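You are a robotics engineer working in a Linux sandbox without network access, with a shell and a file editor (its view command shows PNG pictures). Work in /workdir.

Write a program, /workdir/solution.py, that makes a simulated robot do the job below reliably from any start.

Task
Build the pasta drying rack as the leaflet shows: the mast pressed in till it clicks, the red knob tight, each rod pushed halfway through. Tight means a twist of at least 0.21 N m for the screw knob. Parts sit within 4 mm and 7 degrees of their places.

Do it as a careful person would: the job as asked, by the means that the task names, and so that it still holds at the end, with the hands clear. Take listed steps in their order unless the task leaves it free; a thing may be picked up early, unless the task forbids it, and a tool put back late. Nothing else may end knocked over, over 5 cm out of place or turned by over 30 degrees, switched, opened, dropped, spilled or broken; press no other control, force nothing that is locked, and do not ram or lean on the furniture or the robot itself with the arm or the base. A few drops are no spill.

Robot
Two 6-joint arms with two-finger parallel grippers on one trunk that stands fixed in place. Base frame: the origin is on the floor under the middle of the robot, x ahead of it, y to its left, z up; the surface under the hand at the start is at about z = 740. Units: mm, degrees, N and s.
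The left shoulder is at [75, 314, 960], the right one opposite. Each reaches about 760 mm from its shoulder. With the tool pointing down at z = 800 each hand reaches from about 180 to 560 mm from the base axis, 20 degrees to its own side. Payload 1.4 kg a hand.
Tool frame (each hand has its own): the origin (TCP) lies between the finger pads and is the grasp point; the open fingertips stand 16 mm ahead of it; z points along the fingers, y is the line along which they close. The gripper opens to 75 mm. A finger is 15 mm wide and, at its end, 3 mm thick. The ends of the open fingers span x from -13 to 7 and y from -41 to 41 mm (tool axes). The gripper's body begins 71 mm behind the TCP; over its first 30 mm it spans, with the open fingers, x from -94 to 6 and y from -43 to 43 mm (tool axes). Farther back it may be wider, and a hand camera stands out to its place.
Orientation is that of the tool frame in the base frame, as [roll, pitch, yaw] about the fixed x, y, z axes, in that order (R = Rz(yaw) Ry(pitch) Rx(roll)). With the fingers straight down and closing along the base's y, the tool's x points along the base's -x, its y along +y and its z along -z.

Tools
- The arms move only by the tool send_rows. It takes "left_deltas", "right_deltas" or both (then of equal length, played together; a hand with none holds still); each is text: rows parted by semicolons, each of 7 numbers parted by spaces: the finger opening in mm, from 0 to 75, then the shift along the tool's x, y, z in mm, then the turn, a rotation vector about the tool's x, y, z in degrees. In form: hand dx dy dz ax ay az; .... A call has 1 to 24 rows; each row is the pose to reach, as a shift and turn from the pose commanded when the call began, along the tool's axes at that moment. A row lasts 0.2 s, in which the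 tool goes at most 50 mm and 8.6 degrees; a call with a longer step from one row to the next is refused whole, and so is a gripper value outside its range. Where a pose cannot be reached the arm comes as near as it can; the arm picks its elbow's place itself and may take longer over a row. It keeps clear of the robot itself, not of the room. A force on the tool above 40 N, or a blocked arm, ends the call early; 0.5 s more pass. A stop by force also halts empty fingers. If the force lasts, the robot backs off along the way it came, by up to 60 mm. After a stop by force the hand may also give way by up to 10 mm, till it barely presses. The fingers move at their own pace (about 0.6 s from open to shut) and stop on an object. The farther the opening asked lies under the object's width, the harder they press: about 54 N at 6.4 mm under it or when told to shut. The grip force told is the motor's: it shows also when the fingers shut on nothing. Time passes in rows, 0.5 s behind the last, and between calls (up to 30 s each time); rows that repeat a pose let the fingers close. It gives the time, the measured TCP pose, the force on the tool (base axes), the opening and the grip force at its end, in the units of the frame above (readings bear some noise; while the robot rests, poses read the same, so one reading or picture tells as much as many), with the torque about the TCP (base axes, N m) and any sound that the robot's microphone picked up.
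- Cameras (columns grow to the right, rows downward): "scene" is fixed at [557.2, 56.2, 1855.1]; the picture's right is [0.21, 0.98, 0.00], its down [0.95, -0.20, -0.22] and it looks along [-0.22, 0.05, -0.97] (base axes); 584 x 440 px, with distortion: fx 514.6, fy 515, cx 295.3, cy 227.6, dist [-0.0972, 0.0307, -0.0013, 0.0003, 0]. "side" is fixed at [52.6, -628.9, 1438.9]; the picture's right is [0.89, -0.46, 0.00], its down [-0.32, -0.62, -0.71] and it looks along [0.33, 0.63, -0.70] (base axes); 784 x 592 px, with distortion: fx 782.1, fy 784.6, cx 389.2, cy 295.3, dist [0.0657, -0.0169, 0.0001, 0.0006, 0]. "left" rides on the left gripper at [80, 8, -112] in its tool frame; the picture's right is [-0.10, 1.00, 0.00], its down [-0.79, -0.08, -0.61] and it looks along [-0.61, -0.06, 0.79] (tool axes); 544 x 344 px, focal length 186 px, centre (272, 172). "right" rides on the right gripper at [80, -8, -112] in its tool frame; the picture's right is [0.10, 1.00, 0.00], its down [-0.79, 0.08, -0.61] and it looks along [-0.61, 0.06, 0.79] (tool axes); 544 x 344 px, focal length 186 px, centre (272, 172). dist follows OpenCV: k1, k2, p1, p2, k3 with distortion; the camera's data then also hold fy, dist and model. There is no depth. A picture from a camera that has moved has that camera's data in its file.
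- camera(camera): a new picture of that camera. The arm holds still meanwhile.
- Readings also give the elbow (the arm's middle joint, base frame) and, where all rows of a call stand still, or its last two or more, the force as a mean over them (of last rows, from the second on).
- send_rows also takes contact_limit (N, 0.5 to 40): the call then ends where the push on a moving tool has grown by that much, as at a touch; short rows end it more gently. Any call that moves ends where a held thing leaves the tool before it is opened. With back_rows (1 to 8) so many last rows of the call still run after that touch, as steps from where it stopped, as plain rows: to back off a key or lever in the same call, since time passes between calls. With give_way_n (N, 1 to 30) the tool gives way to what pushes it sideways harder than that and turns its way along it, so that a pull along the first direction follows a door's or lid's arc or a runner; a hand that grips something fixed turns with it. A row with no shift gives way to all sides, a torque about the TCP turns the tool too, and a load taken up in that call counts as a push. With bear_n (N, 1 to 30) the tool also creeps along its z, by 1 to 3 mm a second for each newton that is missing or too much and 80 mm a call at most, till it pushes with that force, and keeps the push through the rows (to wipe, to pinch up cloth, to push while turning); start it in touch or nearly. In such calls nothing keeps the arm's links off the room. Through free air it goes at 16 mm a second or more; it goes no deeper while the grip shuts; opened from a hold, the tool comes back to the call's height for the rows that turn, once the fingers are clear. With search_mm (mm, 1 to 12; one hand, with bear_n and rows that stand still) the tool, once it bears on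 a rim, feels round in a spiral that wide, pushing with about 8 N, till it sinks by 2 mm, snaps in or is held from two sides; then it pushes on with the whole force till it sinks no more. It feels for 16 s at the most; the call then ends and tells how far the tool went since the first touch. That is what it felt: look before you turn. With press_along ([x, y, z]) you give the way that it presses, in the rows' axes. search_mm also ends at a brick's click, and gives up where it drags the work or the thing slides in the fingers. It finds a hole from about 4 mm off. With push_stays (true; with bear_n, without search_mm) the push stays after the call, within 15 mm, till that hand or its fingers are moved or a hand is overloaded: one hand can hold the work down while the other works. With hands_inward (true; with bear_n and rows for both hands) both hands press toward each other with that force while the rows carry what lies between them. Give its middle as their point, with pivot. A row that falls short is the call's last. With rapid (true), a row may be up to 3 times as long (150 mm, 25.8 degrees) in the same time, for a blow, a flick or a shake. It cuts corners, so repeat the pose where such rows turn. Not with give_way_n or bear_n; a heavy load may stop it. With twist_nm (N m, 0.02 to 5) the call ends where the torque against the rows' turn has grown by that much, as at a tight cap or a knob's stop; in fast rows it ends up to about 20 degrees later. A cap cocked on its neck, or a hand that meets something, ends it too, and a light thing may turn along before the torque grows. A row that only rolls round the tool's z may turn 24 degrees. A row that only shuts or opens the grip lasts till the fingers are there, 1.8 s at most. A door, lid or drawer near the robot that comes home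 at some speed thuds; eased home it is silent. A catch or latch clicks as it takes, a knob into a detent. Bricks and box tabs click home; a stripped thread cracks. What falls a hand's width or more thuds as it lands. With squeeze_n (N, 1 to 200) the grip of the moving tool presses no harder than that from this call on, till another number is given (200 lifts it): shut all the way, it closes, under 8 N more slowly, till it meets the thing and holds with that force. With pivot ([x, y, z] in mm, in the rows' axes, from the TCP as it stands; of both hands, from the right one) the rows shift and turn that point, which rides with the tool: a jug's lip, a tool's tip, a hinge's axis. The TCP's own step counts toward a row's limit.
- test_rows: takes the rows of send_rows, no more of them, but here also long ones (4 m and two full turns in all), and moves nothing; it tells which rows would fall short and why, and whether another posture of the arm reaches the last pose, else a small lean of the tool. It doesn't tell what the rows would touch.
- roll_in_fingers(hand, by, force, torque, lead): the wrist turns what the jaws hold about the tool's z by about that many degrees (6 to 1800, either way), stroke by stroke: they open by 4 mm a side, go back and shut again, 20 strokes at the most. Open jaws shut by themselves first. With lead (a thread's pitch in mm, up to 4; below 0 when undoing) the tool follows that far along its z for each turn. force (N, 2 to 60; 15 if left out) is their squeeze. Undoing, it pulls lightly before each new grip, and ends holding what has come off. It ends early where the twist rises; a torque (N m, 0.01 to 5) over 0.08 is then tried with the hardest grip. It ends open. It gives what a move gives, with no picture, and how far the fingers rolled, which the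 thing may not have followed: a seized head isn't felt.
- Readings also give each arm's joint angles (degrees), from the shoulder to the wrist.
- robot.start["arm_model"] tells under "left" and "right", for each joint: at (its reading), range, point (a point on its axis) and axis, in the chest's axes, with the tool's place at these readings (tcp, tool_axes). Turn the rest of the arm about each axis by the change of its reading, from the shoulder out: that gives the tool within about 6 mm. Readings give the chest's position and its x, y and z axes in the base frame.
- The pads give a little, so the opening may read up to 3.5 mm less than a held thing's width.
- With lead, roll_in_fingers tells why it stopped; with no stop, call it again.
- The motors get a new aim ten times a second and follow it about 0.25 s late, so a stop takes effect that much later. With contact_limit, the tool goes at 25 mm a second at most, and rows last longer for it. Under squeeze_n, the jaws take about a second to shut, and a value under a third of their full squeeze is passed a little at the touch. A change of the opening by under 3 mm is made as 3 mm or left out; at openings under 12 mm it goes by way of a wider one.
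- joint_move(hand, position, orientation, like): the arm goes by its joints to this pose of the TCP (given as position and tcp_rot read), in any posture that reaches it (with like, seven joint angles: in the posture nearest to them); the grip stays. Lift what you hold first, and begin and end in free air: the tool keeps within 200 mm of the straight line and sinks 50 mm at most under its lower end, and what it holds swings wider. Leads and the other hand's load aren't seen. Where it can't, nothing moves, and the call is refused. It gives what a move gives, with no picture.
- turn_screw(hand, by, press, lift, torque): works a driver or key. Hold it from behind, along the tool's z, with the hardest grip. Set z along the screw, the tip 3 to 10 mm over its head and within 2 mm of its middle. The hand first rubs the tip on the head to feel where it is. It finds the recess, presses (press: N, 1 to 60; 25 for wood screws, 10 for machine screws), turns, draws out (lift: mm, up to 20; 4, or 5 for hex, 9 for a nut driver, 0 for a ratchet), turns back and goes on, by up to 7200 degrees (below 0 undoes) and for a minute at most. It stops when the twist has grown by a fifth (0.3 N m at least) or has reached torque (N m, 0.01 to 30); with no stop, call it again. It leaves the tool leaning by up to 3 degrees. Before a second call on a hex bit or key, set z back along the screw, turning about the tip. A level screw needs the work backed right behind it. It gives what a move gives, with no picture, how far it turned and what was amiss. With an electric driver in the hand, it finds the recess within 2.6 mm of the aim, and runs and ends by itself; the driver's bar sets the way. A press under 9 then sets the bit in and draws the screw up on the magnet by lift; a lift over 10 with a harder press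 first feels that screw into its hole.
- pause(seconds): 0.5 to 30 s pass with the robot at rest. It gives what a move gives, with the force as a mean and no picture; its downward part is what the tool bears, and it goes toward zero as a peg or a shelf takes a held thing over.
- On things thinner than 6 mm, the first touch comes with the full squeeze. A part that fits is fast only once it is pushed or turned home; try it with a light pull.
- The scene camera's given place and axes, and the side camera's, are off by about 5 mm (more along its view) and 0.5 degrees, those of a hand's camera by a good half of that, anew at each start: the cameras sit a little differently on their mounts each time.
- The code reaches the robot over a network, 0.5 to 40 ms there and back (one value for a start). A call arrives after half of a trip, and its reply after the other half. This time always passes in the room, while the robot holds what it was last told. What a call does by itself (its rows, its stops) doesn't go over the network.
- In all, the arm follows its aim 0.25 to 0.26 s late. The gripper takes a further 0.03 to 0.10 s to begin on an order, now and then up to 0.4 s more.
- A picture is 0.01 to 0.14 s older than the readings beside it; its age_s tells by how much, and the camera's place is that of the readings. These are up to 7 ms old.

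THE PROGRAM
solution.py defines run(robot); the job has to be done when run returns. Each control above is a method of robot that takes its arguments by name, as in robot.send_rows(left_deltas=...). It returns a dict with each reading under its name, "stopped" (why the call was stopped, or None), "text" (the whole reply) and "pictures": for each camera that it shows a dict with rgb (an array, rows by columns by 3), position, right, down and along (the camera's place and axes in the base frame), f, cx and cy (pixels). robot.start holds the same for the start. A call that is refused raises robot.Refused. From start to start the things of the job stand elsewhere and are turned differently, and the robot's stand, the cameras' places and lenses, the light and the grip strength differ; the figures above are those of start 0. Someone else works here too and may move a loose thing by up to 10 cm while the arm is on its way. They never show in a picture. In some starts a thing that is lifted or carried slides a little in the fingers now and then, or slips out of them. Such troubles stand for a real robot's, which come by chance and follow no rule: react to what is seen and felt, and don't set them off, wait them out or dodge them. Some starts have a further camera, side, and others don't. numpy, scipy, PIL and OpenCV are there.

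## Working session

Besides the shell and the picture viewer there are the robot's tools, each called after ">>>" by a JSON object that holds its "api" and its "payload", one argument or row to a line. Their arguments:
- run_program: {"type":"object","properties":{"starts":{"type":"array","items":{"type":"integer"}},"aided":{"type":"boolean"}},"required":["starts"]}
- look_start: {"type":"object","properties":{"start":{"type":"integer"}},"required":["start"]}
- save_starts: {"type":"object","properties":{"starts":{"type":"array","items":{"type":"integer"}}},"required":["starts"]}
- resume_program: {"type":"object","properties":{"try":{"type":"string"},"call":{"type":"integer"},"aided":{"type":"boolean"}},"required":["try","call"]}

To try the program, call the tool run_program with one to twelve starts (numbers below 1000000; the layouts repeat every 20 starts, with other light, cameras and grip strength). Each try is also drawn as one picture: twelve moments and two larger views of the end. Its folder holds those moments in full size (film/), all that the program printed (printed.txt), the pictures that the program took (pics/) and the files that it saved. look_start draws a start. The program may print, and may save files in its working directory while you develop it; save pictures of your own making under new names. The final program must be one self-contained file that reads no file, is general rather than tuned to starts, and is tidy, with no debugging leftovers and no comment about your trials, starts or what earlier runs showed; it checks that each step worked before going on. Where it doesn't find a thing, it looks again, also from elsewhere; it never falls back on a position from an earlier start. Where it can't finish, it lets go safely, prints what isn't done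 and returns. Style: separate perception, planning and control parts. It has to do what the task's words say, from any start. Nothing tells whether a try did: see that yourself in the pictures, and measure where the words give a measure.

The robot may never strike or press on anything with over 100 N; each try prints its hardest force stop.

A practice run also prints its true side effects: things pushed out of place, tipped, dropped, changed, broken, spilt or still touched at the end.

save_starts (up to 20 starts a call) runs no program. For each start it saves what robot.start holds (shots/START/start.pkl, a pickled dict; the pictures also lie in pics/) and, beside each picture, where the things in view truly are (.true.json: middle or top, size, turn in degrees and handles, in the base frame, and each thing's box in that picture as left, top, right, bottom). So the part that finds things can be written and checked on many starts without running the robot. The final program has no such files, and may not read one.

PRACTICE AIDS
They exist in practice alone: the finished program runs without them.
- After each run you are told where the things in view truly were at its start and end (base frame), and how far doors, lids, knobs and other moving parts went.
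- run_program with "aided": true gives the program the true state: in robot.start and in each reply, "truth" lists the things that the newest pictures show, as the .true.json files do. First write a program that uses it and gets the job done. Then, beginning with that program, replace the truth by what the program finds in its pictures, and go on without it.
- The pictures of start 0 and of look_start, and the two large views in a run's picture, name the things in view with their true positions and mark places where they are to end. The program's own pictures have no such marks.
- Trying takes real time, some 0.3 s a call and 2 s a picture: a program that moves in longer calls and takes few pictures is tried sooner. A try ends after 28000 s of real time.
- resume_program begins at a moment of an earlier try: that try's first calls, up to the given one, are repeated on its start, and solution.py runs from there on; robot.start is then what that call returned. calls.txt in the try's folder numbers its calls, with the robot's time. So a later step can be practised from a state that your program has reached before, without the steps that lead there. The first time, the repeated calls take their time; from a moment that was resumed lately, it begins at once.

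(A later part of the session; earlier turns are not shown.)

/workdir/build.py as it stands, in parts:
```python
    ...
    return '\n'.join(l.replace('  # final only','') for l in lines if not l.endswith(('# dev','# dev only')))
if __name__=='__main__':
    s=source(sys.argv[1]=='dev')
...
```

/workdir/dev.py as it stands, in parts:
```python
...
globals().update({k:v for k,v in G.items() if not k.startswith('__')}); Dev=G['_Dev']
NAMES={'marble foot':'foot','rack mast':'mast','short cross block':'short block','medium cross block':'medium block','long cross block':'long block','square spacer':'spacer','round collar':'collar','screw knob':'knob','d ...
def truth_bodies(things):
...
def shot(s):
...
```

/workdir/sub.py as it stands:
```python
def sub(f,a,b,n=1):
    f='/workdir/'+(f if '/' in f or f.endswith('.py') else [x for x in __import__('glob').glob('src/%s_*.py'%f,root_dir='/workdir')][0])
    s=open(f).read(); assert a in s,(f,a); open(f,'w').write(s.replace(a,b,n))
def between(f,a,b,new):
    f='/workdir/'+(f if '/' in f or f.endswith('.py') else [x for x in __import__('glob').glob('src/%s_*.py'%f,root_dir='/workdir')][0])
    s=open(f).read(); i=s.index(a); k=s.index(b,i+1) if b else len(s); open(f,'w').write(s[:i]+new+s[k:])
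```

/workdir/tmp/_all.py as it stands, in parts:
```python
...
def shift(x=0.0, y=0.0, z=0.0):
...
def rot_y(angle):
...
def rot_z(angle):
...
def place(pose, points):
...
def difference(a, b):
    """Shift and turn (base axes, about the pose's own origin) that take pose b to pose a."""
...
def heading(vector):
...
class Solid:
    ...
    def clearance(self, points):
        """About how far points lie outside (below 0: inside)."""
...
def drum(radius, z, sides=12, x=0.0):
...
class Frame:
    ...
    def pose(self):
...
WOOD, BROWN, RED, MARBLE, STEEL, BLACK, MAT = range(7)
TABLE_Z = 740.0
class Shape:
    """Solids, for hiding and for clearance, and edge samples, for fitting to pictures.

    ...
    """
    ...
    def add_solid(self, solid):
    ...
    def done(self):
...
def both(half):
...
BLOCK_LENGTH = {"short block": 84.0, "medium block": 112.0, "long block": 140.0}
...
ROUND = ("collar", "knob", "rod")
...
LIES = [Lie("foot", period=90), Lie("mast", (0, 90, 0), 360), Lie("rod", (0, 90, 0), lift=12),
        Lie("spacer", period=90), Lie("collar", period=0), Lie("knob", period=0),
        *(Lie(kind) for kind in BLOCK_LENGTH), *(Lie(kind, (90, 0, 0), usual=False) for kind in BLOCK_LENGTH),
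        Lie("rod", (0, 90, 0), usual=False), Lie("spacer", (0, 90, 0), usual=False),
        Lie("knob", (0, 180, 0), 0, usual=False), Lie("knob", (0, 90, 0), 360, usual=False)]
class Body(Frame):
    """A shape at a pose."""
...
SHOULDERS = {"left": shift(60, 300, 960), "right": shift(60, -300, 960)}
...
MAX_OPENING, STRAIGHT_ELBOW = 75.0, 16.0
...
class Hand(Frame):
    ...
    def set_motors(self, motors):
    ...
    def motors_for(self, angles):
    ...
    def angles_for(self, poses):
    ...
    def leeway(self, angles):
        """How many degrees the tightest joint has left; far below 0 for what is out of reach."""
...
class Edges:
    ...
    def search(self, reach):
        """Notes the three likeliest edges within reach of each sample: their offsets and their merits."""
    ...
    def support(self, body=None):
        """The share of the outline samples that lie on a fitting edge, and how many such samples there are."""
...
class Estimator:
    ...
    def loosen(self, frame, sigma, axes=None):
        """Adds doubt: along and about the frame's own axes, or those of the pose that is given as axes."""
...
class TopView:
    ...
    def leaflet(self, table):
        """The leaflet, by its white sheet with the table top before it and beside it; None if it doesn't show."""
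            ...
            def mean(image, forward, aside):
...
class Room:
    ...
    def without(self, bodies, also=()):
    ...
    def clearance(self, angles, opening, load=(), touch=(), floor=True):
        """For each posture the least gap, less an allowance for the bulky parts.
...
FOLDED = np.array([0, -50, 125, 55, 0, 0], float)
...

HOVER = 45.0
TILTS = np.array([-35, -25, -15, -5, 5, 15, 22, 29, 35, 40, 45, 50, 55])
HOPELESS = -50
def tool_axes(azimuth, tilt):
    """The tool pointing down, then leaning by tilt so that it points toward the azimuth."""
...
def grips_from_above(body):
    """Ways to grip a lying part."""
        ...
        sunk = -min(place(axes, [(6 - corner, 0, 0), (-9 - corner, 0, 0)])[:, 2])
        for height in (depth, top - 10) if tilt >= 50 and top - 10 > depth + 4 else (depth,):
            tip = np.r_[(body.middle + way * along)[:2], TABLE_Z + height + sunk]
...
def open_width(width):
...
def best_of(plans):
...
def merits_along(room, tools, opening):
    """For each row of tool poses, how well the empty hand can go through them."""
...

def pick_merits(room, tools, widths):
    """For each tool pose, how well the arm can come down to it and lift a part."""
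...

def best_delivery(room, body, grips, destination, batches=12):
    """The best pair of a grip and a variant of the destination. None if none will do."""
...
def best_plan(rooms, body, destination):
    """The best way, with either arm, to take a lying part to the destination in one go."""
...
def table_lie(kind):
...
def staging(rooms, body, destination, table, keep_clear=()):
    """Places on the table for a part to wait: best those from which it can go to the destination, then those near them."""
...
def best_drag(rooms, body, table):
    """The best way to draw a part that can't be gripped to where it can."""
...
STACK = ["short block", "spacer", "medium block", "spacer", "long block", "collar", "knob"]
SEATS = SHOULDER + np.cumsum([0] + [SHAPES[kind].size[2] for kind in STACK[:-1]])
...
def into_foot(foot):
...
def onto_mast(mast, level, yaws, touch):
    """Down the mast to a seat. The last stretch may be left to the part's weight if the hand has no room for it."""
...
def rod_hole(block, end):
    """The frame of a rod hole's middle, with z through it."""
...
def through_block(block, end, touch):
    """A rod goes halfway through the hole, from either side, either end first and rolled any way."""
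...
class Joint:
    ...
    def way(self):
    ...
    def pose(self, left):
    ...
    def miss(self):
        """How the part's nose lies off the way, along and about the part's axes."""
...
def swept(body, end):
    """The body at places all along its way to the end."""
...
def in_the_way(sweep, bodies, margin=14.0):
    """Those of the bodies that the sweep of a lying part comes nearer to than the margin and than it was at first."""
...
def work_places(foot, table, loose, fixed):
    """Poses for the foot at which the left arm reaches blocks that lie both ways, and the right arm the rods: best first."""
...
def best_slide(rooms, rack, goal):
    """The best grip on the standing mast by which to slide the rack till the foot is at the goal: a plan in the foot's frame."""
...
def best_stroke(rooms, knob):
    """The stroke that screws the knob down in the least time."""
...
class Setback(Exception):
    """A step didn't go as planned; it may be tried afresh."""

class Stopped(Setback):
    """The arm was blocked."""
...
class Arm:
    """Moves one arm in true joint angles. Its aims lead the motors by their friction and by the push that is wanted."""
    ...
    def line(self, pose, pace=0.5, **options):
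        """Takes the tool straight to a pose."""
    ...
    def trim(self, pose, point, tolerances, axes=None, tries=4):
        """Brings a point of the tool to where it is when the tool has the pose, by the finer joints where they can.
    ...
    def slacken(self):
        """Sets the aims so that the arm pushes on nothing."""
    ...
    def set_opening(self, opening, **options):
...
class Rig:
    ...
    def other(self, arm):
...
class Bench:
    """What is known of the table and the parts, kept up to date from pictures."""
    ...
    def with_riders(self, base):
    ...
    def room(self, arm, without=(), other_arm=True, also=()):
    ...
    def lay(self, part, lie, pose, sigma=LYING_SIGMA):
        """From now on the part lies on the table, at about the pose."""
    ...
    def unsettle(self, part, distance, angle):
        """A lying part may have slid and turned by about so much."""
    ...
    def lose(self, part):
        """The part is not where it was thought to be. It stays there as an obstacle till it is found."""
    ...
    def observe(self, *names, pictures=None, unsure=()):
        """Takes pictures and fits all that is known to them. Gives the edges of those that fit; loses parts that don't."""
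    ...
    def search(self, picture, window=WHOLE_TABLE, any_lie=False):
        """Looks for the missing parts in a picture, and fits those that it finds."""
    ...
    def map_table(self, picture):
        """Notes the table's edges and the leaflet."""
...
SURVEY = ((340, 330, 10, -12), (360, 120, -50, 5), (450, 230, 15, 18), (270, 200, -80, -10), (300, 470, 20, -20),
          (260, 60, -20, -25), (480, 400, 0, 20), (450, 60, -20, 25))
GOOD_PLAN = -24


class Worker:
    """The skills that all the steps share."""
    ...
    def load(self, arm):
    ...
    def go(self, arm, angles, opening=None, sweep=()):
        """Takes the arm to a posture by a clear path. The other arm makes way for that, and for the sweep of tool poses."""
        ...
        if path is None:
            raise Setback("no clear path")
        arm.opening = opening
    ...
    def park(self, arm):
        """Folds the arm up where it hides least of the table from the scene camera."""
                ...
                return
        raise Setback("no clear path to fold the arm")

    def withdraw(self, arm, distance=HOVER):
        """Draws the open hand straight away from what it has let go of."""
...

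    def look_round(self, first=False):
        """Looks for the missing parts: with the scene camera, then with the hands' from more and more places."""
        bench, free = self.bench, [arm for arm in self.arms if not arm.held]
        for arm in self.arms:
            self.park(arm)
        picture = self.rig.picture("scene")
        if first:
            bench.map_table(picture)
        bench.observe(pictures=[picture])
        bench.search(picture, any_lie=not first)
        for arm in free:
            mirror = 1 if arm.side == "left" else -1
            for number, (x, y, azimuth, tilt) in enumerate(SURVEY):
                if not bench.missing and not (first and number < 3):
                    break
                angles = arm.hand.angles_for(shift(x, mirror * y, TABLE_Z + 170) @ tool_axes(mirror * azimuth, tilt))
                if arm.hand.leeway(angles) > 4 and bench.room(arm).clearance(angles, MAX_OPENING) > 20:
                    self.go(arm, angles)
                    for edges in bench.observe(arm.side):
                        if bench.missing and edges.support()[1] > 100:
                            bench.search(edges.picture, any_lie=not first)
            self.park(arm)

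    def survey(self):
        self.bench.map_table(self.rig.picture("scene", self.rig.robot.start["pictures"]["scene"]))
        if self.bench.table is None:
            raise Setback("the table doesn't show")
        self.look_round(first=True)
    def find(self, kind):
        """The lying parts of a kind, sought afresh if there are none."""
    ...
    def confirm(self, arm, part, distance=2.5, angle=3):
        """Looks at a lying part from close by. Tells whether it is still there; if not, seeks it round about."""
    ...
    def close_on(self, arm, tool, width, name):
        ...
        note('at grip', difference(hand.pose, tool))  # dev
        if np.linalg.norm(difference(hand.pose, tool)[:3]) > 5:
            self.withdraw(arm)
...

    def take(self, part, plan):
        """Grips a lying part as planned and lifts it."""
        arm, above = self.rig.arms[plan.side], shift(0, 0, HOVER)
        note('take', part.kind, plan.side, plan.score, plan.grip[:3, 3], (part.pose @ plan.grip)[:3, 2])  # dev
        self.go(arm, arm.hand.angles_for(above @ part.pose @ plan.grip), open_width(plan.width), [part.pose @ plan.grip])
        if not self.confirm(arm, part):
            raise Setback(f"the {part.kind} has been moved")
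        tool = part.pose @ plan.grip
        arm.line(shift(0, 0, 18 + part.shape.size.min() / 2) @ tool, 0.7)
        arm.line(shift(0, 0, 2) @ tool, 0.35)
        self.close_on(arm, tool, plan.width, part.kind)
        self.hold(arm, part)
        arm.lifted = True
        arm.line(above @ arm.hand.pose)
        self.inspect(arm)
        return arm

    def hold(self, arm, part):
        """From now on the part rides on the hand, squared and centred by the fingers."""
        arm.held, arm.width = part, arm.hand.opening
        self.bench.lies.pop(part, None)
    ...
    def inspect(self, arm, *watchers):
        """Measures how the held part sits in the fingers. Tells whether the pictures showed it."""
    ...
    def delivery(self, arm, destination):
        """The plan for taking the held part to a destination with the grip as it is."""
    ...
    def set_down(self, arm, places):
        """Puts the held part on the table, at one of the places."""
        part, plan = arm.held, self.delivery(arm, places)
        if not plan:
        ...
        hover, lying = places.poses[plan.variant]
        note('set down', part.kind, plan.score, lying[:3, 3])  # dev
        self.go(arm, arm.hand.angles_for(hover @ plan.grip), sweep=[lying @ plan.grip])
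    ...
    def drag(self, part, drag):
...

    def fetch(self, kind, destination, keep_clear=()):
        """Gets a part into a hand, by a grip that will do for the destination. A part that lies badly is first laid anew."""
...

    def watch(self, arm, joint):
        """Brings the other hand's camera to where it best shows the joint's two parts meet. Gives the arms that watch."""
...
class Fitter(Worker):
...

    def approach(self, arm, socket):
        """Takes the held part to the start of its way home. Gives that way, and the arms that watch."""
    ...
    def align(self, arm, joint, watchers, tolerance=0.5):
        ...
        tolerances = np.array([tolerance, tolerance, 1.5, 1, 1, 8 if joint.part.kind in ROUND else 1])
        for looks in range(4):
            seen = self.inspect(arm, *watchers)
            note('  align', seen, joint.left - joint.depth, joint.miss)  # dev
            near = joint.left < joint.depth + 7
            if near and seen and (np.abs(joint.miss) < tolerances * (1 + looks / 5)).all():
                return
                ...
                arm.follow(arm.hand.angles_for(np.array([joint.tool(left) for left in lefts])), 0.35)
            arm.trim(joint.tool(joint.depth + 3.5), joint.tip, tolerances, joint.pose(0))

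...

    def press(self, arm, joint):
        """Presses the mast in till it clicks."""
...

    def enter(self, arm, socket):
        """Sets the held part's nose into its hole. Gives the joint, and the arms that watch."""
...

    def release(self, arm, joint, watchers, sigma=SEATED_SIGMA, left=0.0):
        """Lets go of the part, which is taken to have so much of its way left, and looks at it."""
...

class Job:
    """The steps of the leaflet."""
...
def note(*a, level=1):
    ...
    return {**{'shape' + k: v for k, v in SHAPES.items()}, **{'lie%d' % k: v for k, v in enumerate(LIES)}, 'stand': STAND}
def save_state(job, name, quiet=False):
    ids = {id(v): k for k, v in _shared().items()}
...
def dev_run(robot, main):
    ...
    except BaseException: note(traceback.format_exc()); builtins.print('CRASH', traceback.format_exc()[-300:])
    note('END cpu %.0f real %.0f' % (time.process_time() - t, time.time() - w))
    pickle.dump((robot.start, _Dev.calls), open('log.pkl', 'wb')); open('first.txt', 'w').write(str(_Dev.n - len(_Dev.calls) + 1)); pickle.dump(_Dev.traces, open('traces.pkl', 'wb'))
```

```bash
cd /workdir; python3 - <<'EOF'
from sub import *
sub('g','''HOVER = 45.0
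TILTS = np.array([-35, -25, -15, -5, 5, 15, 22, 29, 35, 40, 45, 50, 55])''','''HOVER, RISE = 45.0, 28.0
TILTS = np.array([-44, -35, -25, -15, -5, 5, 15, 22, 29, 35, 40, 45, 50, 55])''')
sub('g','''        for height in (depth, top - 10) if tilt >= 50 and top - 10 > depth + 4 else (depth,):''','''        for height in (depth, top - 10) if not -30 < tilt < 50 and top - 10 > depth + 4 else (depth,):''')
between('g','def pick_merits','def best_delivery','''def way_up(tools):
    """The three poses by which a hand leaves the table: straight up at first, then also away from the robot's stand."""
    hovers = shift(0, 0, HOVER) @ tools
    hovers[..., 0, 3] += np.clip(230 - hovers[..., 0, 3], 0, HOVER)
    return np.stack([tools, shift(0, 0, RISE) @ tools, hovers], -3)


def pick_merits(room, tools, widths):
    """For each tool pose, how well the arm can come down to it and lift a part."""
    merits, widths = np.zeros(len(tools)), np.broadcast_to(widths, len(tools))
    for width in np.unique(widths):
        merits[widths == width] = merits_along(room, way_up(tools[widths == width]), open_width(width))
    return merits


def hindrance(rooms, body, neighbours):
    """The neighbour that has to go before the lying part can be gripped well; None if it doesn't depend on them."""
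    grips, near = grips_from_above(body), [one for one in neighbours if 0 < np.linalg.norm(one.middle - body.middle) < 220]

    def worth(gone):
        return max((pick_merits(room.without(gone), body.pose @ grips.poses, grips.widths) + grips.worths).max() for room in rooms)
    if not near or worth(near) < max(worth([]) + 8, HOPELESS):
        return None
    return max(near, key=lambda one: worth([one]) - np.linalg.norm(one.middle - body.middle) / 50)


''')
between('j','    def look_round','    def survey','''    def look_round(self, first=False):
        """Looks for the missing parts: with the scene camera, then with the hands' from more and more places."""
        bench, free = self.bench, [arm for arm in self.arms if not arm.held]
        for arm in self.arms:
            with contextlib.suppress(Unplannable):
                self.park(arm)
        picture = self.rig.picture("scene")
        if first:
            bench.map_table(picture)
        bench.observe(pictures=[picture])
        bench.search(picture, any_lie=not first)
        for arm in free:
            mirror = 1 if arm.side == "left" else -1
            for number, (x, y, azimuth, tilt) in enumerate(SURVEY):
                if not bench.missing and not (first and number < 3):
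                    break
                angles = arm.hand.angles_for(shift(x, mirror * y, TABLE_Z + 170) @ tool_axes(mirror * azimuth, tilt))
                if arm.hand.leeway(angles) > 4 and bench.room(arm).clearance(angles, MAX_OPENING) > 20:
                    with contextlib.suppress(Unplannable):
                        self.go(arm, angles)
                    for edges in bench.observe(arm.side):
                        if bench.missing and edges.support()[1] > 100:
                            bench.search(edges.picture, any_lie=not first)
            with contextlib.suppress(Unplannable):
                self.park(arm)

''')
sub('j','raise Setback("no clear path")','raise Unplannable("no clear path")')
sub('j','raise Setback("no clear path to fold the arm")','raise Unplannable("no clear path to fold the arm")')
sub('h','''class Stopped(Setback):''','''class Unplannable(Setback):
    """No clear way was found; nothing has moved."""


class Stopped(Setback):''')
between('j','    def take(self','    def hold(self','''    def take(self, part, plan):
        """Grips a lying part as planned and lifts it."""
        arm = self.rig.arms[plan.side]
        note('take', part.kind, plan.side, plan.score, plan.grip[:3, 3], (part.pose @ plan.grip)[:3, 2])  # dev
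        self.go(arm, arm.hand.angles_for(way_up(part.pose @ plan.grip)[-1]), open_width(plan.width), [part.pose @ plan.grip])
        if not self.confirm(arm, part):
            raise Setback(f"the {part.kind} has been moved")
        tool, above, _ = way_up(part.pose @ plan.grip)
        if self.bench.room(arm).clearance(arm.hand.angles_for(np.array([tool, above])), arm.opening, floor=False).min() < -2:
            raise Setback(f"the hand has no room at the {part.kind}")
        arm.line(above, 0.7)
        arm.line(shift(0, 0, 2) @ tool, 0.35)
        self.close_on(arm, tool, plan.width, part.kind)
        self.hold(arm, part)
        arm.lifted = True
        arm.follow(arm.hand.angles_for(way_up(tool)[1:]), 0.5)
        self.inspect(arm)
        return arm

''')
sub('j','''        if np.linalg.norm(difference(hand.pose, tool)[:3]) > 5:''','''        if np.linalg.norm(difference(hand.pose, tool)[:3]) > 7:''')
between('j','    def fetch(self','    def watch(self','''    def put_aside(self, arm, destination=None, keep_clear=()):
        """Lays the held part on the table, at best where it can be gripped for the destination."""
        rooms, table = self.bench.rooms(), self.bench.table
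        places = destination and staging(rooms, arm.held, destination, table, keep_clear)
        if not places or not self.delivery(arm, places):
            places = staging(rooms, arm.held, None, table, keep_clear)
        self.set_down(arm, places)

    def clear_away(self, part, keep_clear):
        """Moves a lying part to a free place."""
        rooms = self.bench.rooms()
        places = staging(rooms, part, None, self.bench.table, keep_clear)
        plan = places and best_plan(rooms, part, places)
        if not plan:
            raise Setback(f"the {part.kind} is in the way")
        self.set_down(self.take(part, plan), places)

    def fetch(self, kind, destination):
        """Gets a part into a hand, by a grip that will do for the destination. A part that lies badly is first laid anew."""
        for arm in (arm for arm in self.arms if arm.held):
            if arm.held.kind == kind and self.delivery(arm, destination):
                return arm
            self.put_aside(arm, destination if arm.held.kind == kind else None)
        for moves in range(6):
            parts, rooms = self.find(kind), self.bench.rooms()
            plans = {part: best_plan(rooms, part, destination) for part in parts}
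            parts.sort(key=lambda part: -plans[part].score if plans[part] else -3 * HOPELESS)
            part, plan = parts[0], plans[parts[0]]
            if plan and plan.score > GOOD_PLAN - 8 * moves:
                return self.take(part, plan)
            places = {part: staging(rooms, part, destination, self.bench.table) for part in parts[:2]}
            detours = {part: best_plan(rooms, part, places[part]) for part in places if places[part]}
            note('fetch', kind, plan and plan.score, [one and one.score for one in detours.values()])  # dev
            detour = best_of(detours.values())
            if plan and (not detour or detour.score < plan.score + 4):
                return self.take(part, plan)
            if detour:
                part = next(part for part in detours if detours[part] is detour)
                self.set_down(self.take(part, detour), places[part])
            elif neighbour := hindrance(rooms, part, [one for one in self.bench.lies if one.kind != "foot"]):
                self.clear_away(neighbour, [Body("room", shift(*part.middle), shape=ELBOW_ROOM)])
            elif drag := best_drag(rooms, part, self.bench.table):
                self.drag(part, drag)
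            else:
                break
        raise Setback(f"the {kind} can't be gripped")

    def disengage(self, arm):
        """After a setback: notes whether the load is gone, opens empty fingers and gets away from what is near."""
        if arm.held and arm.hand.opening < arm.width - 5:
            self.bench.lay(arm.held, table_lie(arm.held.kind), arm.held.pose)
            self.bench.lose(arm.held)
            arm.held = None
        arm.slacken()
        if not arm.held and arm.opening < 10:
            arm.set_opening(open_width(max(arm.hand.opening, 21)))
        if self.bench.room(arm).clearance(arm.hand.angles, arm.hand.opening, self.load(arm)) < 4:
            self.withdraw(arm)

    def recover(self, afresh):
        """Gets ready for another try at a step; afresh, with empty hands and a new look at everything."""
        for arm in self.arms:
            self.disengage(arm)
        if self.bench.astray or afresh:
            self.look_round()
        for arm in self.arms:
            if arm.held and afresh:
                self.put_aside(arm)

    def stand_down(self):
        """Leaves the hands empty and clear, as far as that can be done."""
        for action, arm in itertools.product((self.disengage, self.put_aside, self.park), self.arms):
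            with contextlib.suppress(Setback):
                if arm.held or action != self.put_aside:
                    action(arm)

''')
sub('j','''        part, plan = arm.held, self.delivery(arm, places)''','''        part, plan = arm.held, places and self.delivery(arm, places)''')
sub('j','''GOOD_PLAN = -24''','''GOOD_PLAN = -24
ELBOW_ROOM = Shape(MAT).add_solid(drum(150, both(50)))''')
between('k','    def enter(self','    def release(self','''    @contextlib.contextmanager
    def backing_out(self, arm, joint):
        """After a setback, takes the part back out the way it came, if it is still held."""
        try:
            yield
        except Setback:
            if arm.held and arm.hand.opening > arm.width - 5:
                arm.slacken()
                lefts = np.linspace(min(joint.left, joint.length - 1), joint.length, 12)[1:]
                arm.follow(arm.hand.angles_for(np.array([joint.tool(left) for left in lefts])), 0.2, free=False)
            raise

    def enter(self, arm, joint, watchers):
        """Sets the held part's nose into its hole."""
        for _ in range(4):
            self.align(arm, joint, watchers)
            if self.advance(arm, joint, 3, joint.depth - 9):
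                return
            self.inspect(arm, *watchers)
            note('  stuck at', joint.left - joint.depth, joint.miss)  # dev
            if joint.left < joint.depth - 2.5 and np.abs(joint.miss[:2]).max() < 1.6:
                return
            arm.slacken()
            arm.line(joint.tool(joint.depth + 4), 0.2, free=False)
        raise Setback(f"the {joint.part.kind} doesn't go in")

    def mount(self, kind, socket, drive):
        """Fetches a part, sets it into its hole and has it driven home and let go. Gives its joint."""
        arm = self.fetch(kind, socket)
        joint, watchers = self.approach(arm, socket)
        with self.backing_out(arm, joint):
            self.enter(arm, joint, watchers)
            drive(arm, joint, watchers)
        return joint

''')
between('k','    def press(self','    @contextlib.contextmanager','''    def press(self, arm, joint, watchers):
        """Presses the mast in till it clicks, and lets go."""
        self.rig.heard = ""
        with contextlib.suppress(Stopped):
            for force in (8, 14, 18, 22, 25, 28):
                self.push_on(arm, joint, 1, force, rest=3)
                if self.rig.heard:
                    break
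        if not self.rig.heard:
            raise Setback("the mast doesn't click")
        self.release(arm, joint, watchers, (0.2, 0.2, 0.5, 0.15, 0.15, 0.5))

    def lower(self, arm, joint, watchers):
        """Takes a part down the mast as far as the hand has room, and lets go."""
        if not self.advance(arm, joint, 5) and joint.left > joint.stop + 4:
            raise Setback(f"the {joint.part.kind} sticks on the mast")
        self.release(arm, joint, watchers)

    def centre(self, arm, joint, watchers):
        """Pushes a rod on till the pictures show it halfway through, and lets go."""
        for looks in range(4):
            if not self.advance(arm, joint, 4.5, 12 * (looks == 0)):
                raise Setback("the rod sticks in its hole")
            self.inspect(arm, *watchers)
            note('  rod at', joint.left, joint.miss)  # dev
            if abs(joint.left) < 1.5:
                break
            arm.line(joint.tool(0), 0.2, free=False)
        self.release(arm, joint, watchers, (0.4, 0.4, 1.5, 0.8, 0.8, 0), joint.left)

''')
sub('k','''            seen = self.inspect(arm, *watchers)
''','''            seen = self.inspect(arm, *watchers)
            if joint.base not in self.bench.known:
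                raise Setback("the rack has been moved")
''')
sub('k','''        for looks in range(4):
            seen''','''        for looks in range(5):
            seen''')
sub('k','''            arm.trim(joint.tool(joint.depth + 3.5), joint.tip, tolerances, joint.pose(0))''','''            arm.trim(joint.tool(joint.depth + 3.5), joint.tip, tolerances * (1 + looks / 6), joint.pose(0), 5)''')
between('l','class Job:',None,'''TRIES = 6


class Job:
    """The steps of the leaflet."""

    def __init__(self, robot):
        self.fitter = Fitter(robot)
        self.bench, self.foot, self.mast, self.stack, self.rods, self.lengthwise = self.fitter.bench, None, None, [], [], 0

    @property
    def rack(self):
        return self.bench.with_riders(self.foot)

    def steps(self):
        """Each step's name, and what does it."""
        yield "find the parts", self.fitter.survey
        yield "press the mast in", self.raise_mast
        yield "set the rack within reach", self.place_rack
        for level, kind in enumerate(STACK[:-1]):
            yield f"put the {kind} on", functools.partial(self.stack_up, level)
        yield "set the knob on", self.set_knob
        yield "tighten the knob", self.tighten_knob
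        for level, number in itertools.product((0, 2, 4), (0, 1)):
            yield f"push rod {number + 1} through the {STACK[level]}", functools.partial(self.thread_rod, level, number)

    def attempt(self, name, step):
        """Tells whether the step was done within some tries."""
        for failures in range(TRIES):
            try:
                if failures or self.bench.astray:
                    self.fitter.recover(afresh=failures > 0 and failures % 2 == 0)
                step()
                return True
            except (Setback, self.fitter.rig.robot.Refused) as trouble:
                print(f"Setback at '{name}': {trouble}")  # final only
                note(f"SETBACK at '{name}': {trouble}", traceback.format_exc().count('File'), [f.name for f in traceback.extract_tb(trouble.__traceback__)])  # dev only
        return False

    def do(self):
        steps = list(self.steps())
        del steps[:getattr(self, 'done', 0)]  # dev
        while steps and self.attempt(*steps[0]):
            self.done = getattr(self, 'done', 0) + 1; note('DONE', steps[0][0]); save_state(self, 'step%02d' % self.done)  # dev
            steps.pop(0)
        self.fitter.stand_down()
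        print("Not done: " + "; ".join(name for name, _ in steps) if steps else "The rack is built.")

    def raise_mast(self):
        self.foot = self.fitter.find("foot")[0]
        self.mast = self.fitter.mount("mast", into_foot(self.foot), self.fitter.press).part

    def place_rack(self):
        fitter, bench = self.fitter, self.bench
        loose = [part for part in bench.lies if part is not self.foot]
        for goal in work_places(self.foot, bench.table, loose, bench.fittings)[:12]:
            sweep = swept(self.foot, goal)
            blocking = in_the_way(sweep, loose)
            plan = best_slide([room.without(blocking) for room in bench.rooms()], self.rack, goal)
            note('goal', goal[:2, 3], heading(goal[:3, 0]), 'from', self.foot.middle, heading(self.foot.pose[:3, 0]), [b.kind for b in blocking], plan and (plan.score, plan.side))  # dev
            if plan:
                for part in blocking:
                    fitter.clear_away(part, sweep)
                fitter.slide(self.foot, plan, goal)
                break
        self.lengthwise = 90 * (abs(self.mast.pose[1, 1]) > abs(self.mast.pose[1, 0]))

    def seat(self, level):
        kind = STACK[level]
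        yaws = range(0, 360, 15 if kind in ROUND else 90)
        if kind in BLOCK_LENGTH:
            yaws = self.lengthwise + 90 * (kind == "medium block") + np.array([0, 180])
        return onto_mast(self.mast, level, yaws, self.rack)

    def stack_up(self, level):
        self.stack.append(self.fitter.mount(STACK[level], self.seat(level), self.fitter.lower).part)

    def set_knob(self):
        self.stack.append(self.fitter.mount("knob", self.seat(len(STACK) - 1), self.fitter.start_thread).part)

    @property
    def knob_gap(self):
        return self.stack[-1].offset[2, 3] - SEATS[-1]

    def tighten_knob(self):
        fitter, bench, knob = self.fitter, self.bench, self.stack[-1]
        stroke = best_stroke(bench.rooms(), knob)
        if not stroke:
            raise Setback("the knob is out of reach")
        note('stroke', stroke.side, stroke.score, stroke.tilt, stroke.azimuths[[0, -1]])  # dev
        arm, tools = fitter.rig.arms[stroke.side], stroke.tools(knob)
        fitter.park(fitter.rig.other(arm))
        middle = len(tools) // 2
        fitter.go(arm, arm.hand.angles_for(tools[middle] @ shift(0, 0, -30)), open_width(32))
        bench.observe(arm.side)
        arm.line(stroke.tools(knob)[middle])
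        free, twists = True, [0.0]
        for count in range(70):
            if self.knob_gap > 0.45 and (free or self.knob_gap > 1.2):
                free = fitter.run_down(arm, knob, stroke)
            else:
                twists.append(fitter.draw_tight(arm, knob, stroke))
                if twists[-1] > AIMED_TWIST or sum(twist > 1.4 * LEAST_TWIST for twist in twists) > 1:
                    break
            if count % 3 == 2 or not free:
                arm.slacken()
                arm.set_opening(open_width(32))
                bench.unsettle(self.foot, 1, 1.5)
                bench.observe(arm.side)
                note('  gap', free, self.knob_gap)  # dev
        arm.slacken()
        arm.set_opening(open_width(32))
        fitter.withdraw(arm)
        bench.unsettle(self.foot, 2, 3)
        for part in self.stack:
            fitter.estimator.loosen(part, (0.2, 0.2, 0.2, 0, 0, 1.5))
        bench.observe(arm.side, "scene")
        if twists[-1] < 1.4 * LEAST_TWIST:
            raise Setback("the knob doesn't get tight")

    def thread_rod(self, level, number):
        """Of a block's two holes, the one farther from the rods' side comes first."""
        block = self.stack[level]
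        ends = sorted((1, -1), key=lambda end: -np.linalg.norm(rod_hole(block, end)[:3, 3] - SHOULDERS["right"][:3, 3]))
        self.rods.append(self.fitter.mount("rod", through_block(block, ends[number], self.rack), self.fitter.centre))


def run(robot):
    Job(robot).do()
''')
EOF
cat > tmp/dry.py <<'EOF'
# kinematic dry run of the whole job on true places: finds planning failures
from dev import *
import time, traceback
Dev.pics=False; Dev.level=0; G['save_state']=lambda *a,**k:None
VERB=os.environ.get('V')
def dry(s,stop=99):
    st,j,tr=shot(s); w=j.fitter; b=w.bench; out=[]; T=time.process_time()
    for a in w.arms: a.hand.set_motors(a.hand.motors_for(FOLDED+((60 if a.side=='left' else -60),0,0,0,0,0)))
    st2=shot(s)[1].fitter; st2.bench.map_table(st2.rig.picture('scene',st['pictures']['scene'])); b.table,b.leaflet=st2.bench.table,st2.bench.leaflet
    if s%20 in (1,7): b.leaflet=Body('leaflet',shift(575,-80,740)@rot_y(30))
    things=[]
    for f in glob.glob(f'/workdir/shots/{s}/pics/*.true.json'):
        d=json.load(open(f))
        for t in truth_bodies(d['things'] if isinstance(d,dict) else d):
            if not any(np.linalg.norm(t.middle-u.middle)<5 for u in things): things.append(t)
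    for t in things:
        b.parts.append(t); b.lay(t,[l for l in LIES if l.kind==t.kind][0],t.pose if t.kind not in('mast','rod') else t.pose)
        if t.kind in ('mast','rod'): pass
    rods=b.loose('rod'); mid=np.mean([r.middle for r in rods],0); b.rest=Body('rod rest',shift(*mid[:2],TABLE_Z)@rot_z(heading(rods[0].pose[:3,2])+90))
    if b.missing: out.append('MISSING %s'%b.missing)
    def say(*a): 
        out.append(' '.join('%.0f'%x if isinstance(x,float) else str(x) for x in a))
        if VERB: print('   ',out[-1],flush=True)
    def follow(a,wp,*x,**k):
        wp=np.array(wp).reshape(-1,6)
        if np.isnan(wp).any(): raise Setback('out of reach (nan)')
        if a.hand.leeway(wp).min()<-0.5: say('!limit',[f.name for f in traceback.extract_stack()[-4:-1]],a.hand.leeway(wp).min())
        a.hand.set_motors(a.hand.motors_for(wp[-1])); a.hand.set_motors(a.hand.motors_for(wp[-1])); a.hand.opening=a.opening or a.hand.opening
    Arm.follow=follow; Arm.slacken=lambda a:None; Arm.trim=lambda a,p,*x,**k: follow(a,[a.hand.angles_for(p)])
    def opening(a,o): a.opening=o; a.hand.opening=o or 30
    Arm.set_opening=opening
    def close_on(w,a,tool,width,name): follow(a,[a.hand.angles_for(tool)]); a.opening=0; a.hand.opening=width
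    Worker.close_on=close_on; Worker.confirm=lambda *a:True; Worker.inspect=lambda *a:True; Worker.survey=lambda *a:None; Worker.look_round=lambda w,*a,**k:[w.park(a) for a in w.arms if not a.held]
    Bench.observe=lambda *a,**k:[]; Bench.foresee=lambda b,arm,angles,joint,p:np.arange(len(p))*1.0+1
    def nt(*a,level=1):
        if a[0]=='take': say('take',a[1][:6],a[2][0],a[3])
        elif a[0]=='approach': say('->',a[2][0],a[3],'stop%.0f'%a[5] if a[5]>1 else '')
        elif a[0]=='goal': say('goal',a[1].round(),a[2],'from',a[4][:2].round(),a[5],a[6],a[7] and '%.0f %s'%a[7])
        elif a[0]=='set down': say('SET',a[3][:2].round())
        elif a[0]=='stroke': say('stroke',a[1][0],a[3],a[4][0]-a[4][1])
        elif str(a[0]).startswith('SETBACK'): say('\n   ',*a)
    G['note']=nt
    def press(w,a,joint,ws): w.advance(a,joint,5); w.release(a,joint,ws)
    Fitter.press=press; Fitter.draw_tight=lambda *a:0.5; Fitter.run_down=lambda w,a,knob,s: setattr(knob,'offset',shift(0,0,-1)@knob.offset) or True
    if not hasattr(Worker,'drag0'): Worker.drag0=Worker.drag
    Worker.drag=lambda w,p,d:(say('DRAG',p.kind,p.middle[:2].round(),d.way[:2].round(),d.score),w.drag0(p,d))
    G['TRIES']=2; G['print']=lambda *a:say('\n   ',*a)
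    if stop<99:
        steps=list(j.steps())[:stop]; j.steps=lambda: steps
    try: j.do()
    except Exception: say(traceback.format_exc())
    print(s,'cpu %.0f'%(time.process_time()-T),' | '.join(out).replace('| ->','->'),flush=True)
    return j
if __name__=='__main__':
    for s in map(int,sys.argv[1:]): dry(s)
EOF
(timeout 550 ./py tmp/dry.py 0 > tmp/o1.txt 2>&1 & timeout 550 ./py tmp/dry.py 8 > tmp/o2.txt 2>&1; wait); cat tmp/o1.txt tmp/o2.txt
```

```text
0 cpu 22 take mast l -11 -> l -7  | goal [350.00 20.00] -89 from [339.00 57.00] -92 [] -9 right | take short  l -11 | SET [390.00 194.00] | take short  r -6 -> r -3  | take spacer l -12 -> l -9 stop15 | take medium l -9 -> l -6 stop15 | take spacer l -14 -> l -8  | take long b l -10 -> l -4  | take collar l -12 -> l -10  | take knob r -6 -> r -3  | stroke l 44 120 | take rod l -20 -> l -2  | take rod r -7 -> r -2  | take rod r -17 -> r -9  | take rod r -8 -> r -1  | take rod r -13 -> r -6  | take rod r -8 -> r -1  | 
    The rack is built.
8 cpu 29 take mast l -9 -> l -5  | goal [390.00 40.00] 97 from [447.00 33.00] 106 [] -8 left | take short  l -7 -> l -3  | take spacer l -12 -> l -9 stop15 | take medium l -13 -> l -4  | take long b l -4 | SET [512.00 309.00] | take spacer l -27 | SET [390.00 500.00] | take spacer l -11 -> l -8  | take long b l -7 -> l -3  | take collar l -12 -> l -10  | take knob r -6 -> r -4  | stroke l 48 120 | take rod l -12 -> l -5  | take rod r -18 -> r -9  | take rod r -13 -> r -6  | take rod r -6 -> r -1  | take rod r -12 -> r -5  | take rod l -18 | 
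    SETBACK at 'push rod 2 through the long block': no clear path 6 ['attempt', 'thread_rod', 'mount', 'fetch', 'take', 'go'] | take rod l -18 | 
    SETBACK at 'push rod 2 through the long block': no clear path 6 ['attempt', 'thread_rod', 'mount', 'fetch', 'take', 'go'] | 
    Not done: push rod 2 through the long block
```

```bash
cd /workdir && ls && wc -l src/*.py
```

```text
build.py
crop.py
dev.py
harness.py
mont.py
pics
py
runs
shots
solution.py
src
start0
sub.py
tmp
   177 src/a_geometry.py
   161 src/b_parts.py
   193 src/c_arm.py
   428 src/d_vision.py
   181 src/e_finder.py
   140 src/f_room.py
   452 src/g_grasps.py
   239 src/h_control.py
   176 src/i_bench.py
   324 src/j_skills.py
   215 src/k_mating.py
   135 src/l_job.py
  2821 total
```

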